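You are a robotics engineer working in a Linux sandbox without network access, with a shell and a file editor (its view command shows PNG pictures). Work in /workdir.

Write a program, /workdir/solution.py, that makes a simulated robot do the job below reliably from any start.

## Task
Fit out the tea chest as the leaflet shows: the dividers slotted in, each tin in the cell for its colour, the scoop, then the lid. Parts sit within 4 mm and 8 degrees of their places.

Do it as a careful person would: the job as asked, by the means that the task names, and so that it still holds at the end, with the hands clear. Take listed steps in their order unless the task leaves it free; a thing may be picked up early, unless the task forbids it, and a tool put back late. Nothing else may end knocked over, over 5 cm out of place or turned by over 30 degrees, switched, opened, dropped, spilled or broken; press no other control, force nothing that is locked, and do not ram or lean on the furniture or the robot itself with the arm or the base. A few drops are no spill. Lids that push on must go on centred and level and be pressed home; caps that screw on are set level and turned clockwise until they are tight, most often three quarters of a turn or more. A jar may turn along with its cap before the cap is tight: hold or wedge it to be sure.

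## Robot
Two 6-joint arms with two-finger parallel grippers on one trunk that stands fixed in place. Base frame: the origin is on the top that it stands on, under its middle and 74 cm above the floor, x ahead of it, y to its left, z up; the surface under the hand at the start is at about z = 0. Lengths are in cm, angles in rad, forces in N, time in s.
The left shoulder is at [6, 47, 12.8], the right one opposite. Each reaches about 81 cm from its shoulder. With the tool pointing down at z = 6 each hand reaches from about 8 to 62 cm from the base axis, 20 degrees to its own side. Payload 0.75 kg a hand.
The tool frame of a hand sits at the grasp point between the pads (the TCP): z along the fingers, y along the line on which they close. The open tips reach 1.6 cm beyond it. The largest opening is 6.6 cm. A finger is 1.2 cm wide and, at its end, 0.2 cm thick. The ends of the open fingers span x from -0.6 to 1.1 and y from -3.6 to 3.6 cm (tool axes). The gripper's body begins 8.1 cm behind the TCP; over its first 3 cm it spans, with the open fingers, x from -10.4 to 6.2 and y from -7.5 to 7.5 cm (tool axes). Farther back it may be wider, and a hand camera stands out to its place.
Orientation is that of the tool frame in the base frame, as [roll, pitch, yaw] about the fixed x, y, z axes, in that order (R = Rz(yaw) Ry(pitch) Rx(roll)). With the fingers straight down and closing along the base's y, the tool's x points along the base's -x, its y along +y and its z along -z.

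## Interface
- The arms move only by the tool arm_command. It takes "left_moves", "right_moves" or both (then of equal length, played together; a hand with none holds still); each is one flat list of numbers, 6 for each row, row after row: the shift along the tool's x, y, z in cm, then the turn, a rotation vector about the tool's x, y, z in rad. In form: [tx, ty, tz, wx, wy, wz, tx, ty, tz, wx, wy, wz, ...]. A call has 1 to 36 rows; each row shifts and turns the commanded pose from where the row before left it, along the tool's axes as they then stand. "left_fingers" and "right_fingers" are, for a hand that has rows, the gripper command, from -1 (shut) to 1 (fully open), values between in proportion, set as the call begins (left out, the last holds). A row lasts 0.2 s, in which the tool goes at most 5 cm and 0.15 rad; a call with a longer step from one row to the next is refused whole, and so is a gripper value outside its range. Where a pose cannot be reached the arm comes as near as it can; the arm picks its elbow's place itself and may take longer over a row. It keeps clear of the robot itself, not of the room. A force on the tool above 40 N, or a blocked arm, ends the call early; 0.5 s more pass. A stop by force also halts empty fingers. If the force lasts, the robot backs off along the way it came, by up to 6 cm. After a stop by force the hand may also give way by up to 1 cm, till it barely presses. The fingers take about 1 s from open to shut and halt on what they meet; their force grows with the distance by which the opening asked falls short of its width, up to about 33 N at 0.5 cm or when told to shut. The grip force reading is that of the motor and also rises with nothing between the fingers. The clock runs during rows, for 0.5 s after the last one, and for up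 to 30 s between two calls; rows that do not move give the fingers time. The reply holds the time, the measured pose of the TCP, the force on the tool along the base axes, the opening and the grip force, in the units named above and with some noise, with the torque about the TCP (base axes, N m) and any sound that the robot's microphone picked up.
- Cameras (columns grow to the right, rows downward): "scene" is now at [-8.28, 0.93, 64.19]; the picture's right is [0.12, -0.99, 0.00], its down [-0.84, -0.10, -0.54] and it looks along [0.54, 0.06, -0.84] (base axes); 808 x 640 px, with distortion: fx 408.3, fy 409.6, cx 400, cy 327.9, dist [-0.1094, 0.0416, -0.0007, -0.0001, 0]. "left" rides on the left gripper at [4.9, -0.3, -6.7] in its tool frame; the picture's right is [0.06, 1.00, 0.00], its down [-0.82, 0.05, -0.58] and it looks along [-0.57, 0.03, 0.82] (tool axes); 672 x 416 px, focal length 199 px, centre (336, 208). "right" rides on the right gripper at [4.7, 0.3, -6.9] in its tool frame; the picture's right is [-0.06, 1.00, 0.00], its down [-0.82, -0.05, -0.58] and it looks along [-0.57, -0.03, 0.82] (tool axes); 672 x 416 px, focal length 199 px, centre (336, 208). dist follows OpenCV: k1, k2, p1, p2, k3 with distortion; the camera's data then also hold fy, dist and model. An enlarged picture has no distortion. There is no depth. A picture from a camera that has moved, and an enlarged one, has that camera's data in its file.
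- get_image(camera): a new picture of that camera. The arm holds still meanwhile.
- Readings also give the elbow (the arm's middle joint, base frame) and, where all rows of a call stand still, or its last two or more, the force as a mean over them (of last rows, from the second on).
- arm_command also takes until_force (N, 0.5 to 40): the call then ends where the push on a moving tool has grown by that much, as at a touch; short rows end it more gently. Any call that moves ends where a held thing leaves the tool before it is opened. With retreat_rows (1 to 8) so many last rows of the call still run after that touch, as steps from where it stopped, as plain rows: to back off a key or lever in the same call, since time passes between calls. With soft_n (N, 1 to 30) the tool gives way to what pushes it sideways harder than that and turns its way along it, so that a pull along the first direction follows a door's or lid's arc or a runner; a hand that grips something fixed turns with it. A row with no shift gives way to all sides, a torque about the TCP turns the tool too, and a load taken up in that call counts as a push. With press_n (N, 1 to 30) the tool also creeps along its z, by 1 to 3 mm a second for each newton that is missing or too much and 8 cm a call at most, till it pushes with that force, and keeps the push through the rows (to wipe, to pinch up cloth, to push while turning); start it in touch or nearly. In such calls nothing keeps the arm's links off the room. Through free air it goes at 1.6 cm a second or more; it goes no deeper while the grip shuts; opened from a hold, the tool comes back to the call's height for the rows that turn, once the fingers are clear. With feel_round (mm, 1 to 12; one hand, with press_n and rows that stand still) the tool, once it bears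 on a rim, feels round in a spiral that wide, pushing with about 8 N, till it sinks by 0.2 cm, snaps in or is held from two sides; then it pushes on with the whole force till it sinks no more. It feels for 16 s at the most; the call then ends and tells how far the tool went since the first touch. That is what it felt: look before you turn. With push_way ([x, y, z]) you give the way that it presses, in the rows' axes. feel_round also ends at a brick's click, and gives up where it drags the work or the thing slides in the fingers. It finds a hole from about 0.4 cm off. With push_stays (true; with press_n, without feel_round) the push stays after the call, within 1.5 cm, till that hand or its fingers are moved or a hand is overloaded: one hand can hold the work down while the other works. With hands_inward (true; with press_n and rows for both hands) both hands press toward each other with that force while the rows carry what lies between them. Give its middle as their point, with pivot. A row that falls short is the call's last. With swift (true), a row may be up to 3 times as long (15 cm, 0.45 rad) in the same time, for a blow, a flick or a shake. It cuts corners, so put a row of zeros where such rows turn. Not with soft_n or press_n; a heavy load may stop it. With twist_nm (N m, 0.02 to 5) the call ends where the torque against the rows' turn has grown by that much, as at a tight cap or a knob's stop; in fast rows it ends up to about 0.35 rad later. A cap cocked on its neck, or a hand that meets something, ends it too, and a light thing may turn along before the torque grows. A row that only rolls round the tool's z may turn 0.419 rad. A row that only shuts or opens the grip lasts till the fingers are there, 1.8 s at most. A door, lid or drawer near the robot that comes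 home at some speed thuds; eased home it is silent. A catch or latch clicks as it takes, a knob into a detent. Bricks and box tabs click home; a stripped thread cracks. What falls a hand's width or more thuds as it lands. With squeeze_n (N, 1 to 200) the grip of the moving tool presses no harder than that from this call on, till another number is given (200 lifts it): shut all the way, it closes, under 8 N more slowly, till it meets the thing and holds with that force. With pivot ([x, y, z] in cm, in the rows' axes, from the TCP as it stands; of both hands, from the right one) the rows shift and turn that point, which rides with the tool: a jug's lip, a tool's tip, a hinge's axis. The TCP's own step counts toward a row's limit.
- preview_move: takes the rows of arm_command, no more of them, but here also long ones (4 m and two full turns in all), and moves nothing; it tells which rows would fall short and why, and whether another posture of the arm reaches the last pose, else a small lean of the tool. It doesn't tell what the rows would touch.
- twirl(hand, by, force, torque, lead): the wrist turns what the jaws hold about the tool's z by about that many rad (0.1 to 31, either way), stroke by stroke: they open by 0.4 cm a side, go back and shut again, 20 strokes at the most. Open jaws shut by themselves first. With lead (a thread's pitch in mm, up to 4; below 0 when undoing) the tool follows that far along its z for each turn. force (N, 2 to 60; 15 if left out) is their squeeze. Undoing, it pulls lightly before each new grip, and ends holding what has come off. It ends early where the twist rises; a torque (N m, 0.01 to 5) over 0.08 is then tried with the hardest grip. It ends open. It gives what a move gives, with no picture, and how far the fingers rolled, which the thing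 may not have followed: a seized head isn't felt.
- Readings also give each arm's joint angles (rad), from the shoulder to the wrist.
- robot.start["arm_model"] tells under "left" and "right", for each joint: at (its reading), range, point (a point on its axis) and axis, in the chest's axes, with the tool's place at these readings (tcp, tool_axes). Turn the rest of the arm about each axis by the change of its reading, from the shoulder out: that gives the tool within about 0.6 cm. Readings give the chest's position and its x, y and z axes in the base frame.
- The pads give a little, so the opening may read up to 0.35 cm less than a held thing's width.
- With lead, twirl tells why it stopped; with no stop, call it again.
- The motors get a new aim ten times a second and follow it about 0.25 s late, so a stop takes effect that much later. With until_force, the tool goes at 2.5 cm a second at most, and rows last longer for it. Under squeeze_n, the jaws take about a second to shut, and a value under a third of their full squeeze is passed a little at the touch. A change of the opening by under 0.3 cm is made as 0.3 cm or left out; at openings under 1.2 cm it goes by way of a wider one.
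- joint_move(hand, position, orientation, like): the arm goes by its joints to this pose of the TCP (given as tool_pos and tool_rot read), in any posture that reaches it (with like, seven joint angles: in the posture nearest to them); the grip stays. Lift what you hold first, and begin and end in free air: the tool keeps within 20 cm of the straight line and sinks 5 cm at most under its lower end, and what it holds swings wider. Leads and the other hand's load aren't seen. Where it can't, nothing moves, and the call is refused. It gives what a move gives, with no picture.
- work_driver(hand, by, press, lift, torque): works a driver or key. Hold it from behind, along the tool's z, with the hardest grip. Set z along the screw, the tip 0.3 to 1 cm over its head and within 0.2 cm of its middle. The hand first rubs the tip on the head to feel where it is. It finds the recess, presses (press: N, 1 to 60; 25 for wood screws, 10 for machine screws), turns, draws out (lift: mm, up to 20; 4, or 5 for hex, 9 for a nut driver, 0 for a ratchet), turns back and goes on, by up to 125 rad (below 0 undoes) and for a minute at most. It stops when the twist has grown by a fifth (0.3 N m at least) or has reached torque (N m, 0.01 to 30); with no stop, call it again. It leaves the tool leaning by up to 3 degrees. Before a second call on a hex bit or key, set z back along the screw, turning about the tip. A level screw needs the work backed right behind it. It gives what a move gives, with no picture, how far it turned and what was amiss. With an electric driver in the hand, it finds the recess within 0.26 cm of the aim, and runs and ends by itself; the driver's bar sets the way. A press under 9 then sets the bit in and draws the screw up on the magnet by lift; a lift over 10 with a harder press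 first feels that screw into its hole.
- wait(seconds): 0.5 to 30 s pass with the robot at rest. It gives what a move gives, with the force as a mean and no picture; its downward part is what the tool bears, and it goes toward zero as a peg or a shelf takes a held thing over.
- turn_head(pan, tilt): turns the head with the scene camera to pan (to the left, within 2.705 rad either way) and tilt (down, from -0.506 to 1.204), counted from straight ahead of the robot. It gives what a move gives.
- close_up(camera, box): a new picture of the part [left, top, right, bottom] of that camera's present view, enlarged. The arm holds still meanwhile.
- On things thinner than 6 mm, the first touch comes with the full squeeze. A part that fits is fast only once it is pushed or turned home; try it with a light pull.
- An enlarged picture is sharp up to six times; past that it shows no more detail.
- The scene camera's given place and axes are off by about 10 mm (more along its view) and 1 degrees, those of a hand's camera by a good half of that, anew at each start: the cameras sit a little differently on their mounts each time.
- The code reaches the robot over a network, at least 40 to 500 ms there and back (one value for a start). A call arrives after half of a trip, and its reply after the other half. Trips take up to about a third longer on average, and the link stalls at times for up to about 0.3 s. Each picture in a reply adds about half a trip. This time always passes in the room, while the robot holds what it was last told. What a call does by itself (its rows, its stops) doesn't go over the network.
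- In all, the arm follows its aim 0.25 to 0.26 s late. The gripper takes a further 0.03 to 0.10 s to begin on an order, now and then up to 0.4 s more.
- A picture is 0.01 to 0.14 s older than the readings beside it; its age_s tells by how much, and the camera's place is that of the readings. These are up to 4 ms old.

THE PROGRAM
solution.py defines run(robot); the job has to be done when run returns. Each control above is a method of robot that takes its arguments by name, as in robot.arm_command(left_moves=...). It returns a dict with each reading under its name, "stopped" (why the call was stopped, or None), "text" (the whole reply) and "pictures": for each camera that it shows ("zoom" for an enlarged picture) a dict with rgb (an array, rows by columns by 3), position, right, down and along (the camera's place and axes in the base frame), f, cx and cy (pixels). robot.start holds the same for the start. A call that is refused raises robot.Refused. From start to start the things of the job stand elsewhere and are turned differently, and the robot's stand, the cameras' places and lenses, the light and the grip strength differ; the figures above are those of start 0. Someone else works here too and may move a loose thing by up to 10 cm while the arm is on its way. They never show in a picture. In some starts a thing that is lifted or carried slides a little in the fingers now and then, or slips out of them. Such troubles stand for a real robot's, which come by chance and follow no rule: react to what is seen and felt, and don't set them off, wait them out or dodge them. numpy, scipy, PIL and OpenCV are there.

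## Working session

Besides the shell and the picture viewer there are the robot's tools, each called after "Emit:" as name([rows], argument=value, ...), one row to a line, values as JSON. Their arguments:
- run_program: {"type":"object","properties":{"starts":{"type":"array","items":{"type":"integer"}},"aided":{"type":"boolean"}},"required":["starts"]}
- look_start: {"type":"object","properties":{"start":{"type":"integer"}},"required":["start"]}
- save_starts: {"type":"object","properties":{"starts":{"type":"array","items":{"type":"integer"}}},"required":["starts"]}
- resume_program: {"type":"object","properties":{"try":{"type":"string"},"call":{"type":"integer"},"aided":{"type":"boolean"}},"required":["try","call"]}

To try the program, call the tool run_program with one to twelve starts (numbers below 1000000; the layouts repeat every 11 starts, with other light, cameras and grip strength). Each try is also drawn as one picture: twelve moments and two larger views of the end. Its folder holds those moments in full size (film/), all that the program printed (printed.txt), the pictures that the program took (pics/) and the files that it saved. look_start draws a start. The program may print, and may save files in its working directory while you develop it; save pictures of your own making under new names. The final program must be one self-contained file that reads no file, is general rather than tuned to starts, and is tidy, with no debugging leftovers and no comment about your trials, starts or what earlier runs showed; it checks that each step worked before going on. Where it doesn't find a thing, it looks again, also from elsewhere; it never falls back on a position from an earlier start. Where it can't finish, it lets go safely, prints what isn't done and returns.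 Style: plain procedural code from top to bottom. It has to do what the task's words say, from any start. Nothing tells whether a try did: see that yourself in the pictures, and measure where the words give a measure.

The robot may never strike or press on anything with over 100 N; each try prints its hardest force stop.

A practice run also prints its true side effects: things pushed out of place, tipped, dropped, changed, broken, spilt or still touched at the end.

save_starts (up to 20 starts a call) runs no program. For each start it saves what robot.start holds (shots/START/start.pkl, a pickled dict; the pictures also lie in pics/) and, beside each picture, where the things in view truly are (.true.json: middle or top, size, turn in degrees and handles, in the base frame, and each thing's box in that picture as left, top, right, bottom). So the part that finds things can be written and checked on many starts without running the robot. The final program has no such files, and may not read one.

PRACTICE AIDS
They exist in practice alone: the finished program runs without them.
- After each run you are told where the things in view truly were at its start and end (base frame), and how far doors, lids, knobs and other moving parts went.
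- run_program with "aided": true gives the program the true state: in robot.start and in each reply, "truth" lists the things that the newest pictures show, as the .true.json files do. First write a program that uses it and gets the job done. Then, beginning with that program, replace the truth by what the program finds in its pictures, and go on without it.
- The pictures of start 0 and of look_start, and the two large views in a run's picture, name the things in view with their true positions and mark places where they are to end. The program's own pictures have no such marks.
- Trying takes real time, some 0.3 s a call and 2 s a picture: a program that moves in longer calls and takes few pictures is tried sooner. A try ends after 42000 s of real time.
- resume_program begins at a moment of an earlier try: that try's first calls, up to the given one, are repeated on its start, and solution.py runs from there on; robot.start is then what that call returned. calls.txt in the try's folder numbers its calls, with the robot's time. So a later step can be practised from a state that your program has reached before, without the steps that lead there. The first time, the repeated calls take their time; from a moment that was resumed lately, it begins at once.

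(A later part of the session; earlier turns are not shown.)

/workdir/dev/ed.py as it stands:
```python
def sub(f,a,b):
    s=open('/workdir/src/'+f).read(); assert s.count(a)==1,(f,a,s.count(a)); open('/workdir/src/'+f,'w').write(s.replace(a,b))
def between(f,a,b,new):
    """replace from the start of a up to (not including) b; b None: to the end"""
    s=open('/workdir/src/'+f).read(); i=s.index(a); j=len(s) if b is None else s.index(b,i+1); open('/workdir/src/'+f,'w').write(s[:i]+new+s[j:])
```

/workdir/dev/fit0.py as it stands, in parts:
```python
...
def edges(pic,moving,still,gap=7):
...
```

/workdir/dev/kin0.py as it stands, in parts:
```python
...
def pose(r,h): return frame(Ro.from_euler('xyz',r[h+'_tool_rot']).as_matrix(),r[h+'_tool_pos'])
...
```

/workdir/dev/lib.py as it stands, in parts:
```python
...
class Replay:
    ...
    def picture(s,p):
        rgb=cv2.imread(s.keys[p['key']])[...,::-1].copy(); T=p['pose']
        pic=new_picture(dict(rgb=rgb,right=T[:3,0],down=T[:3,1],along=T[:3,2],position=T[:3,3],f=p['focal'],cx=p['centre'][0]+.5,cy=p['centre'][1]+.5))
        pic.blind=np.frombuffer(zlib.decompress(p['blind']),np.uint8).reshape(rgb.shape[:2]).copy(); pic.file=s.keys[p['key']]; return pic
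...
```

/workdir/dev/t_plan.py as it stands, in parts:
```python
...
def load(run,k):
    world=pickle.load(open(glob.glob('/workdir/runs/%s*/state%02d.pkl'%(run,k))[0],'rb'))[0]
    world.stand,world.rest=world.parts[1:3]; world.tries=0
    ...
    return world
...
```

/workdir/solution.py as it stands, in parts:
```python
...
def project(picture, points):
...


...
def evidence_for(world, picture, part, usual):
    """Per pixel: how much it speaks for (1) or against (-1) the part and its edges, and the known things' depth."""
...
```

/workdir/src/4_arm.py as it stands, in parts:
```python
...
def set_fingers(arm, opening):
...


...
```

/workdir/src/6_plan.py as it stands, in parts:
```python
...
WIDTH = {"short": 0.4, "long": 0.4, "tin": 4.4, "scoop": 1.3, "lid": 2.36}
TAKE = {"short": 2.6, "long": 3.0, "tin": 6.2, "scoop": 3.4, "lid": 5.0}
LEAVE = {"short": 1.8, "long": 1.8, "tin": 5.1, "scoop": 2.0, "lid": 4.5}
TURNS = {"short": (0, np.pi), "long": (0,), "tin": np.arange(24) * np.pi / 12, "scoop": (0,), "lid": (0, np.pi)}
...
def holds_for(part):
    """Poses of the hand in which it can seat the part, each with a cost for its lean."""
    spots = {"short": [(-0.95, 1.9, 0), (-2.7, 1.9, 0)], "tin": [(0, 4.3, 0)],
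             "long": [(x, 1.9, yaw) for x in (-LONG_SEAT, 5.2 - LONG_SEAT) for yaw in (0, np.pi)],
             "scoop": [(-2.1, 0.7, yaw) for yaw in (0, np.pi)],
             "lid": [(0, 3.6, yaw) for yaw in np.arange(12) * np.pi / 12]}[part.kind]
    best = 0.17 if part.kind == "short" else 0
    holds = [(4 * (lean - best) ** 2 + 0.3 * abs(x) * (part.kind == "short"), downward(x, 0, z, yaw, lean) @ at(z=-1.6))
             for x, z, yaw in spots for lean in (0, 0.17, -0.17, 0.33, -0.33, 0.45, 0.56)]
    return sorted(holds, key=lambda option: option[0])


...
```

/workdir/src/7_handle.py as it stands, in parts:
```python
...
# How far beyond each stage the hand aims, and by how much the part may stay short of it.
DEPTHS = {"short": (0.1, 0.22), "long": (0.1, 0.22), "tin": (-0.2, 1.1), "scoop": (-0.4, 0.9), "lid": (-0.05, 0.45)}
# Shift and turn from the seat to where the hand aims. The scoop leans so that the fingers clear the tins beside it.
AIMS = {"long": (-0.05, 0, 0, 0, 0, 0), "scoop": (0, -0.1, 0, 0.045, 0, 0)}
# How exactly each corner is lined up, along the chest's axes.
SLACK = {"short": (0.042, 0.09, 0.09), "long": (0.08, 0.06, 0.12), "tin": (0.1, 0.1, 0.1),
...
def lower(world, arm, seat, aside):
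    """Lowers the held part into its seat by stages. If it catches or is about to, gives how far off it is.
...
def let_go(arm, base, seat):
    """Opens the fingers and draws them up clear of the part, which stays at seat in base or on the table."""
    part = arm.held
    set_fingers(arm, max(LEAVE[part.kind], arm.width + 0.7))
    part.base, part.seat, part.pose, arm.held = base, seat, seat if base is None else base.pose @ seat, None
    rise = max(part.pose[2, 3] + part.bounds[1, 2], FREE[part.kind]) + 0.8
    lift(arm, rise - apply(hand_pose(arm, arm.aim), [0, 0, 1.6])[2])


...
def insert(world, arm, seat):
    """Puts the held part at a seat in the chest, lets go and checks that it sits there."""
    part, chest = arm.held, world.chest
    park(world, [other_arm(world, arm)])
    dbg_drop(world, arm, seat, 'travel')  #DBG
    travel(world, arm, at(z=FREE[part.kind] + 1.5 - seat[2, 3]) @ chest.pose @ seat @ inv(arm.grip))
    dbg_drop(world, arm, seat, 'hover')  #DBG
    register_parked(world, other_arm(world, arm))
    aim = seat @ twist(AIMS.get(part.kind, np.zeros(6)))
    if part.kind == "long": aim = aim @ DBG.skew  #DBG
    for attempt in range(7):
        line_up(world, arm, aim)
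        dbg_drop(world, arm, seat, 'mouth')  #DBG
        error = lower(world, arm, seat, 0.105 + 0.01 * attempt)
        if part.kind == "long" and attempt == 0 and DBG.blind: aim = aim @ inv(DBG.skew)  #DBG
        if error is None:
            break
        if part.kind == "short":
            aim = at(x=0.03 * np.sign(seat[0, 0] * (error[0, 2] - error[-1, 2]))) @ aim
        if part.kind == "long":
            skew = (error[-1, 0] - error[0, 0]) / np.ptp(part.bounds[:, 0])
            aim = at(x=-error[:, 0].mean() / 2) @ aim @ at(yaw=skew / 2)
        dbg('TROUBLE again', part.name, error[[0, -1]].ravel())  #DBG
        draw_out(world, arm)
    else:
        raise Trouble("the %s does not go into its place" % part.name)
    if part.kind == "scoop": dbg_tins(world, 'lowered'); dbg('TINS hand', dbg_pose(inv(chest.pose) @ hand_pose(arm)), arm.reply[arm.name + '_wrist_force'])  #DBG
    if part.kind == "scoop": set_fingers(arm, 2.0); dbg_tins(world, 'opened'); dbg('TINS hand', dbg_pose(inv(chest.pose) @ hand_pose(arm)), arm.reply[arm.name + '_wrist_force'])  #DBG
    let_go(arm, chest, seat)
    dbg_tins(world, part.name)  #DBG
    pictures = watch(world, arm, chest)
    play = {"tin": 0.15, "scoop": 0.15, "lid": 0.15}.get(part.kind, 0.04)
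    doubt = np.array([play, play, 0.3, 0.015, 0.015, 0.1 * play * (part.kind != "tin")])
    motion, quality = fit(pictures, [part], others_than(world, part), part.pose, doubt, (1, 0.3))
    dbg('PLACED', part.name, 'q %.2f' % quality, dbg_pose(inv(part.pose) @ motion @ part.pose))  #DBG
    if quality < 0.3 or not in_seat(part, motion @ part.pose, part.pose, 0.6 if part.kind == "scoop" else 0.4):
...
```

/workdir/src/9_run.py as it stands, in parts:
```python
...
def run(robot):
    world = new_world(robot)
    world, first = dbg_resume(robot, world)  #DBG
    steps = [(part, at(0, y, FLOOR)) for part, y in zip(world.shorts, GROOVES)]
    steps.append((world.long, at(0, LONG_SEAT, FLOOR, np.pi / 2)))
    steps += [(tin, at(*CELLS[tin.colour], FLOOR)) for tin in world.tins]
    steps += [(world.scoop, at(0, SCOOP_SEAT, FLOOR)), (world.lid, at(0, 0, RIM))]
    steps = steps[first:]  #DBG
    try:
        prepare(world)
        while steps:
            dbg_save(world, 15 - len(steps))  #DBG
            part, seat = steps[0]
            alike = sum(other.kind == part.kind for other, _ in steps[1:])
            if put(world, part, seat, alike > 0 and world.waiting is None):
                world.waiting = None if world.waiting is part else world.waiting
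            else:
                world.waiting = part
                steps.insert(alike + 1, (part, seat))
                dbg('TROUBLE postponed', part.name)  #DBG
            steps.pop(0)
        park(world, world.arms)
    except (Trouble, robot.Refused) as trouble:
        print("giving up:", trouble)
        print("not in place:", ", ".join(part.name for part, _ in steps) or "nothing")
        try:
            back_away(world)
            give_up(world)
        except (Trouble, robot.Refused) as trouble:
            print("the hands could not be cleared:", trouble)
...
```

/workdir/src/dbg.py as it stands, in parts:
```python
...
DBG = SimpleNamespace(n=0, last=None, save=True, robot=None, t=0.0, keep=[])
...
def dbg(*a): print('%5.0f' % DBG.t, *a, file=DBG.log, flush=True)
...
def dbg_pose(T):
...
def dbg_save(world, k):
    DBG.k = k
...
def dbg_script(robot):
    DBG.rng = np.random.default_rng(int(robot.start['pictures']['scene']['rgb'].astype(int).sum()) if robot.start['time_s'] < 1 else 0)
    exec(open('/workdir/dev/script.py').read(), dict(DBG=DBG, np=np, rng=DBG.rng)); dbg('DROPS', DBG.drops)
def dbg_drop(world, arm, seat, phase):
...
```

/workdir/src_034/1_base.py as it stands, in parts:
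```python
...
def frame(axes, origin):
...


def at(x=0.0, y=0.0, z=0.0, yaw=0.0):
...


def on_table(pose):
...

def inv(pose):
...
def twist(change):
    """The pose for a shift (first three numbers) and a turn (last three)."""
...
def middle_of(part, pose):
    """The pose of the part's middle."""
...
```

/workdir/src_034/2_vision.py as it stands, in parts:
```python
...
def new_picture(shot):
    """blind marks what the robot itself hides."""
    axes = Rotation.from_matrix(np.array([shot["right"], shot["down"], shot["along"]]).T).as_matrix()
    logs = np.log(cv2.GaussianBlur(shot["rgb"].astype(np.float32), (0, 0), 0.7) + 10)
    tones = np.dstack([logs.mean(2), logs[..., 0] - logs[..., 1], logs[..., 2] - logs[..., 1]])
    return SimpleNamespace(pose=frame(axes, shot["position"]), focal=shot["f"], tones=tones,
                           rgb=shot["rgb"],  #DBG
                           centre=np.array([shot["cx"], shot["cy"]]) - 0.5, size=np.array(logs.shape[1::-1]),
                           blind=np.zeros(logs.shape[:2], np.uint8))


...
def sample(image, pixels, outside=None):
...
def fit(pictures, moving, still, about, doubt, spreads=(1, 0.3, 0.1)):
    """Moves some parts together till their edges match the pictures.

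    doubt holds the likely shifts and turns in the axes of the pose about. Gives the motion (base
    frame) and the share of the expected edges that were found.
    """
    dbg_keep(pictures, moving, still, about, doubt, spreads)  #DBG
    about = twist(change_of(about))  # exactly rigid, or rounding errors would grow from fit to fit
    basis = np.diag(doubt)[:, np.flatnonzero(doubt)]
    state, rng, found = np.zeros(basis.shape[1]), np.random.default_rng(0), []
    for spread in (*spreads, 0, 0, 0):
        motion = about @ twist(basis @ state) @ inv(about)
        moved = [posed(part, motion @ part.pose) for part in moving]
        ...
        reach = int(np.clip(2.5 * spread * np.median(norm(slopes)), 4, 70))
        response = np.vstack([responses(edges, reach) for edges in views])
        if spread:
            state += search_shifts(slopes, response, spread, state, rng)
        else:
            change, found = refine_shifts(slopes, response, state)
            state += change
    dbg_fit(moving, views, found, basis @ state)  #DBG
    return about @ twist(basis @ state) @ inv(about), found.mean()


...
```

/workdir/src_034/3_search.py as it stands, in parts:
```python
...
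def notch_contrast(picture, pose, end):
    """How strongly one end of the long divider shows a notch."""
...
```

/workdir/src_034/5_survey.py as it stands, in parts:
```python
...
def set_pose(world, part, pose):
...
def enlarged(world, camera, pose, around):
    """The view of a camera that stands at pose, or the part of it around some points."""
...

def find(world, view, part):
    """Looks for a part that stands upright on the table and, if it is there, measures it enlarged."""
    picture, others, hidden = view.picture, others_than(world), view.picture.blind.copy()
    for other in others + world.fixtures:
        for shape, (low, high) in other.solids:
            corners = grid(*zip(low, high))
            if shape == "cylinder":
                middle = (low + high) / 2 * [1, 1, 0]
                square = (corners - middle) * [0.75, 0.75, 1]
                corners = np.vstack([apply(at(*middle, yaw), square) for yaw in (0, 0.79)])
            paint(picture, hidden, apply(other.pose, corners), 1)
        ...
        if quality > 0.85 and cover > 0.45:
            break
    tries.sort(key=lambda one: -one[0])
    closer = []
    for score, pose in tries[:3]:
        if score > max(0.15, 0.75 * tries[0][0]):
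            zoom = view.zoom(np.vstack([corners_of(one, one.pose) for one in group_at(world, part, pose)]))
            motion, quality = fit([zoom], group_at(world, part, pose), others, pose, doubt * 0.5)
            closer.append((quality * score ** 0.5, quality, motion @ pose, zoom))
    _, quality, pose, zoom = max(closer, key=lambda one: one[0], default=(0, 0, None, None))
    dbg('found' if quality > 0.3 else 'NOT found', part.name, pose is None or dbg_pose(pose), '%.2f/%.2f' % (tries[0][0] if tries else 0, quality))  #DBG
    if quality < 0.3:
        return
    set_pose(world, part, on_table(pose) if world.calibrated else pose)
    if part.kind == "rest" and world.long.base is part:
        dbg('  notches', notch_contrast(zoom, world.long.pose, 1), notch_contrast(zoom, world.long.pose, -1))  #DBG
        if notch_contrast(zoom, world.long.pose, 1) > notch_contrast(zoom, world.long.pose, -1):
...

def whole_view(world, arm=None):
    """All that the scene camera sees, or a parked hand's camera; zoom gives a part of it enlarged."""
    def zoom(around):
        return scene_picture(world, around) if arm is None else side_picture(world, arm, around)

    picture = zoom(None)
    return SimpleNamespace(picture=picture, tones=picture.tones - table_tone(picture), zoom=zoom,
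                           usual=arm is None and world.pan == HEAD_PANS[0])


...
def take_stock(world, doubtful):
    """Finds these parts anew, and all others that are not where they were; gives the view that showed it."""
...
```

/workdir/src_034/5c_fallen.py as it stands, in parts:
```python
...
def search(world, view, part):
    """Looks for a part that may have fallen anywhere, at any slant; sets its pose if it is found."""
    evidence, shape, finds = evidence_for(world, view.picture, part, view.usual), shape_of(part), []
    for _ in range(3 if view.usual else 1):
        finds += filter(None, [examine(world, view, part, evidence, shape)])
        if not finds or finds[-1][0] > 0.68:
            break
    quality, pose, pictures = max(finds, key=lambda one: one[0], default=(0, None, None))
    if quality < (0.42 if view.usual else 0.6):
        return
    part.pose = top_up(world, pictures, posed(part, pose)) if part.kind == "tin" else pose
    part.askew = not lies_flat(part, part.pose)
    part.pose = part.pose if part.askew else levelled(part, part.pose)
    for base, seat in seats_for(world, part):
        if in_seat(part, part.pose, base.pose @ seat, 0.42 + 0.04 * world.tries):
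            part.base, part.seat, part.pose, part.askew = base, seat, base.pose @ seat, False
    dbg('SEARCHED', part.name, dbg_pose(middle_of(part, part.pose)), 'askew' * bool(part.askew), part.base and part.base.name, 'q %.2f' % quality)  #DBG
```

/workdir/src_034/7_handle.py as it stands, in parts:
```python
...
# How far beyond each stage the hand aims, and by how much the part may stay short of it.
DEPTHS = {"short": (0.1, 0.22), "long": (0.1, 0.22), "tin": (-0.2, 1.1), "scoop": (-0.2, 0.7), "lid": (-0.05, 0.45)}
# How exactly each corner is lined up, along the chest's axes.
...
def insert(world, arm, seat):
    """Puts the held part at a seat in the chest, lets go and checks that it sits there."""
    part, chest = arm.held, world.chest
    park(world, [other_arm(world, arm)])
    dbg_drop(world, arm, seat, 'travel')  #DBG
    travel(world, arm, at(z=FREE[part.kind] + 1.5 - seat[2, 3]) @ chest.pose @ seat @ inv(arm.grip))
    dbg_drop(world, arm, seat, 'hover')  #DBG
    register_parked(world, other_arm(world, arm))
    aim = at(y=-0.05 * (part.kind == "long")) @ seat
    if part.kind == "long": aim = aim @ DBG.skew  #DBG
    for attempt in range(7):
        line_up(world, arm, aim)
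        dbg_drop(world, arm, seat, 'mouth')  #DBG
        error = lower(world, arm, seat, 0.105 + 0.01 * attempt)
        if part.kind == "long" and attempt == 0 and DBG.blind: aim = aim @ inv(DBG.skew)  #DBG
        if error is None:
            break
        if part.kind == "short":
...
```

Emit:
resume_program(try="035_start67", call=690, aided=true)

```text
start 67: the program ran to its end; ended at 838 s after 82 calls; force stops 0; side effects: none; picture: runs/036_start67/film.png
truly, at the start (base frame, cm): short divider middle [43.9, -25.1, 2.9], turned 5.0 degrees; short divider middle [44.2, -29.5, 2.9], turned 5.0 degrees; short divider middle [44.6, -33.9, 2.9], turned 5.0 degrees; short divider middle [44.9, -38.3, 2.9], turned 5.0 degrees; long divider middle [43.9, -4.4, 2.9], turned -84.0 degrees; black tea tin middle [22.5, 29.0, 3.1], turned 178.0 degrees; green tea tin middle [52.5, 17.2, 3.1], turned -175.0 degrees; red tea tin middle [32.5, 22.8, 3.1], turned 126.0 degrees; yellow tea tin middle [16.2, -6.9, 3.1], turned 7.0 degrees; blue tea tin middle [49.4, 26.1, 3.1], turned -155.0 degrees; white tea tin middle [31.6, 40.7, 3.1], turned 4.0 degrees; purple tea tin middle [18.7, 12.5, 3.1], turned 138.0 degrees; orange tea tin middle [41.4, 15.0, 3.1], turned 81.0 degrees; tea scoop middle [44.4, -19.0, 1.0], turned -90.0 degrees; chest lid middle [21.7, -31.4, 2.7], turned 168.0 degrees; tea chest middle [30.5, -5.0, 3.0], turned -90.0 degrees
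truly, at the end (base frame, cm): short divider middle [30.5, 2.7, 2.7], turned 0.0 degrees; short divider middle [30.5, -2.5, 2.7], turned 0.0 degrees; short divider middle [30.6, -7.7, 2.7], turned 0.0 degrees; short divider middle [30.6, -12.9, 2.7], turned 0.0 degrees; long divider middle [30.6, -2.9, 2.7], turned -90.0 degrees; black tea tin middle [33.1, 5.4, 4.1], turned 172.0 degrees; green tea tin middle [33.2, 0.1, 4.1], turned -130.0 degrees; red tea tin middle [33.2, -5.1, 4.1], turned 125.0 degrees; yellow tea tin middle [33.1, -10.2, 4.1], turned -8.0 degrees; blue tea tin middle [27.9, 5.3, 4.1], turned -168.0 degrees; white tea tin middle [27.8, 0.2, 4.1], turned -27.0 degrees; purple tea tin middle [27.9, -5.0, 4.1], turned 169.0 degrees; orange tea tin middle [28.2, -10.0, 4.1], turned 97.0 degrees; tea scoop middle [30.7, -15.2, 2.0], turned -90.0 degrees; chest lid middle [30.5, -5.1, 7.7], turned -90.0 degrees; divider stand middle [44.4, -32.0, 1.2], turned -87.0 degrees
```

```bash
cd /workdir && awk '/PLAN scoop/{p=1} p&&/PLAN lid/{exit} p' runs/036_start67/log.txt | grep -v "fit .* chest" | sed 's/bla.*pur/../; s/  */ /g' | cut -c1-170 | tail -n 22
```

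```text
 753 PLAN scoop right cost 1.28 hold (-2.10 0.00 2.30 | 180.0 0.0 180.0) 3.4 to (0.00 -10.42 1.00 | 0.0 0.0 0.0) 0.2s
 760 fit 3 scoop q 0.93 n 86 [ 0.06 -0.04 -0.19] [-0. 0. -0.2]
 762 fit 4 scoop q 0.88 n 94 [ 0.07 -0.02 -0.08] [-0.01 -0. -0.03]
 762 pick error [ 0.06 -0.08 0.04] [ 0.29 0.1 -0.19] at [ 44.18 -19.45] dz 0.27
 763 down error [ 0.02 -0.07 0.08] [ 0.32 0.14 -0.3 ] force [0.7, 1.1, 1.7]
 764 gap 1.29 force 33.3 grip (-2.18 0.11 2.03 | -179.8 0.0 -179.8)
 769 fit 8 scoop q 0.67 n 144 [ 0.24 -0.02 -0.28] [ 0.03 0.39 -0.74]
 772 fit 12 scoop q 0.63 n 164 [ 0. 0. -0.04] [-0. 0.66 1. ]
 772 seen error [-0.08 0.01 2.41 -0.01 -0.17 2.32] grip (-1.93 -0.02 1.75 | 180.0 -1.0 -179.6)
 776 read error [ 0.03 -0.06 -0.09 0. 0.01 -0.1 ]
 776 fit 16 scoop q 0.66 n 132 [-0.06 -0.01 0.03] [0.01 0.28 0.47]
 776 seen error [ 0.09 -0.07 -0.1 0.08 -0.05 -0.16] grip (-1.99 -0.04 1.79 | 180.0 -1.3 -179.2)
 778 stage 3.8 felt [ 0.11 -0.17 0.5 0.11 -0.17 0.61] seen [ 0.11 -0.17 0.5 0.11 -0.17 0.61] force [0.9, -0.7, 1.7]
 778 stage 3.8 felt [ 0.13 -0.14 0.28 0.13 -0.14 0.39] seen [ 0.13 -0.14 0.28 0.13 -0.14 0.39] force [-0.2, -0.7, 1.1]
 781 stage 1.0 felt [0.19 0.16 0.68 0.21 0.11 0.84] seen [0.19 0.16 0.68 0.21 0.11 0.84] force [0.5, 2.7, 5.5]
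 781 TINS lowered [30.5, -5.0] -90.0 .. -0.0 0.0 | ora 0.2 0.0 | SCOOP 0.2 0.0
 781 TINS hand (-1.83 -10.36 3.51 | 176.9 1.2 -179.5) [0.5, 2.7, 5.5]
 782 TINS opened [30.5, -5.1] -90.0 .. -0.0 0.1 | ora 0.3 0.3 | SCOOP 0.2 0.3
 782 TINS hand (-1.83 -10.12 3.56 | 176.5 1.4 -179.5) [0.8, 4.5, 6.9]
 788 TINS scoop [30.5, -5.1] -90.0 .. -0.0 0.1 | ora 0.3 0.3 | SCOOP 0.2 0.3
 788 fit 20 scoop q 0.56 n 169 [0.19 0.13 0.24] [-0.25 -0. -0.92]
 788 PLACED scoop q 0.56 (0.19 0.13 0.24 | -0.2 -0.0 -0.9)
```

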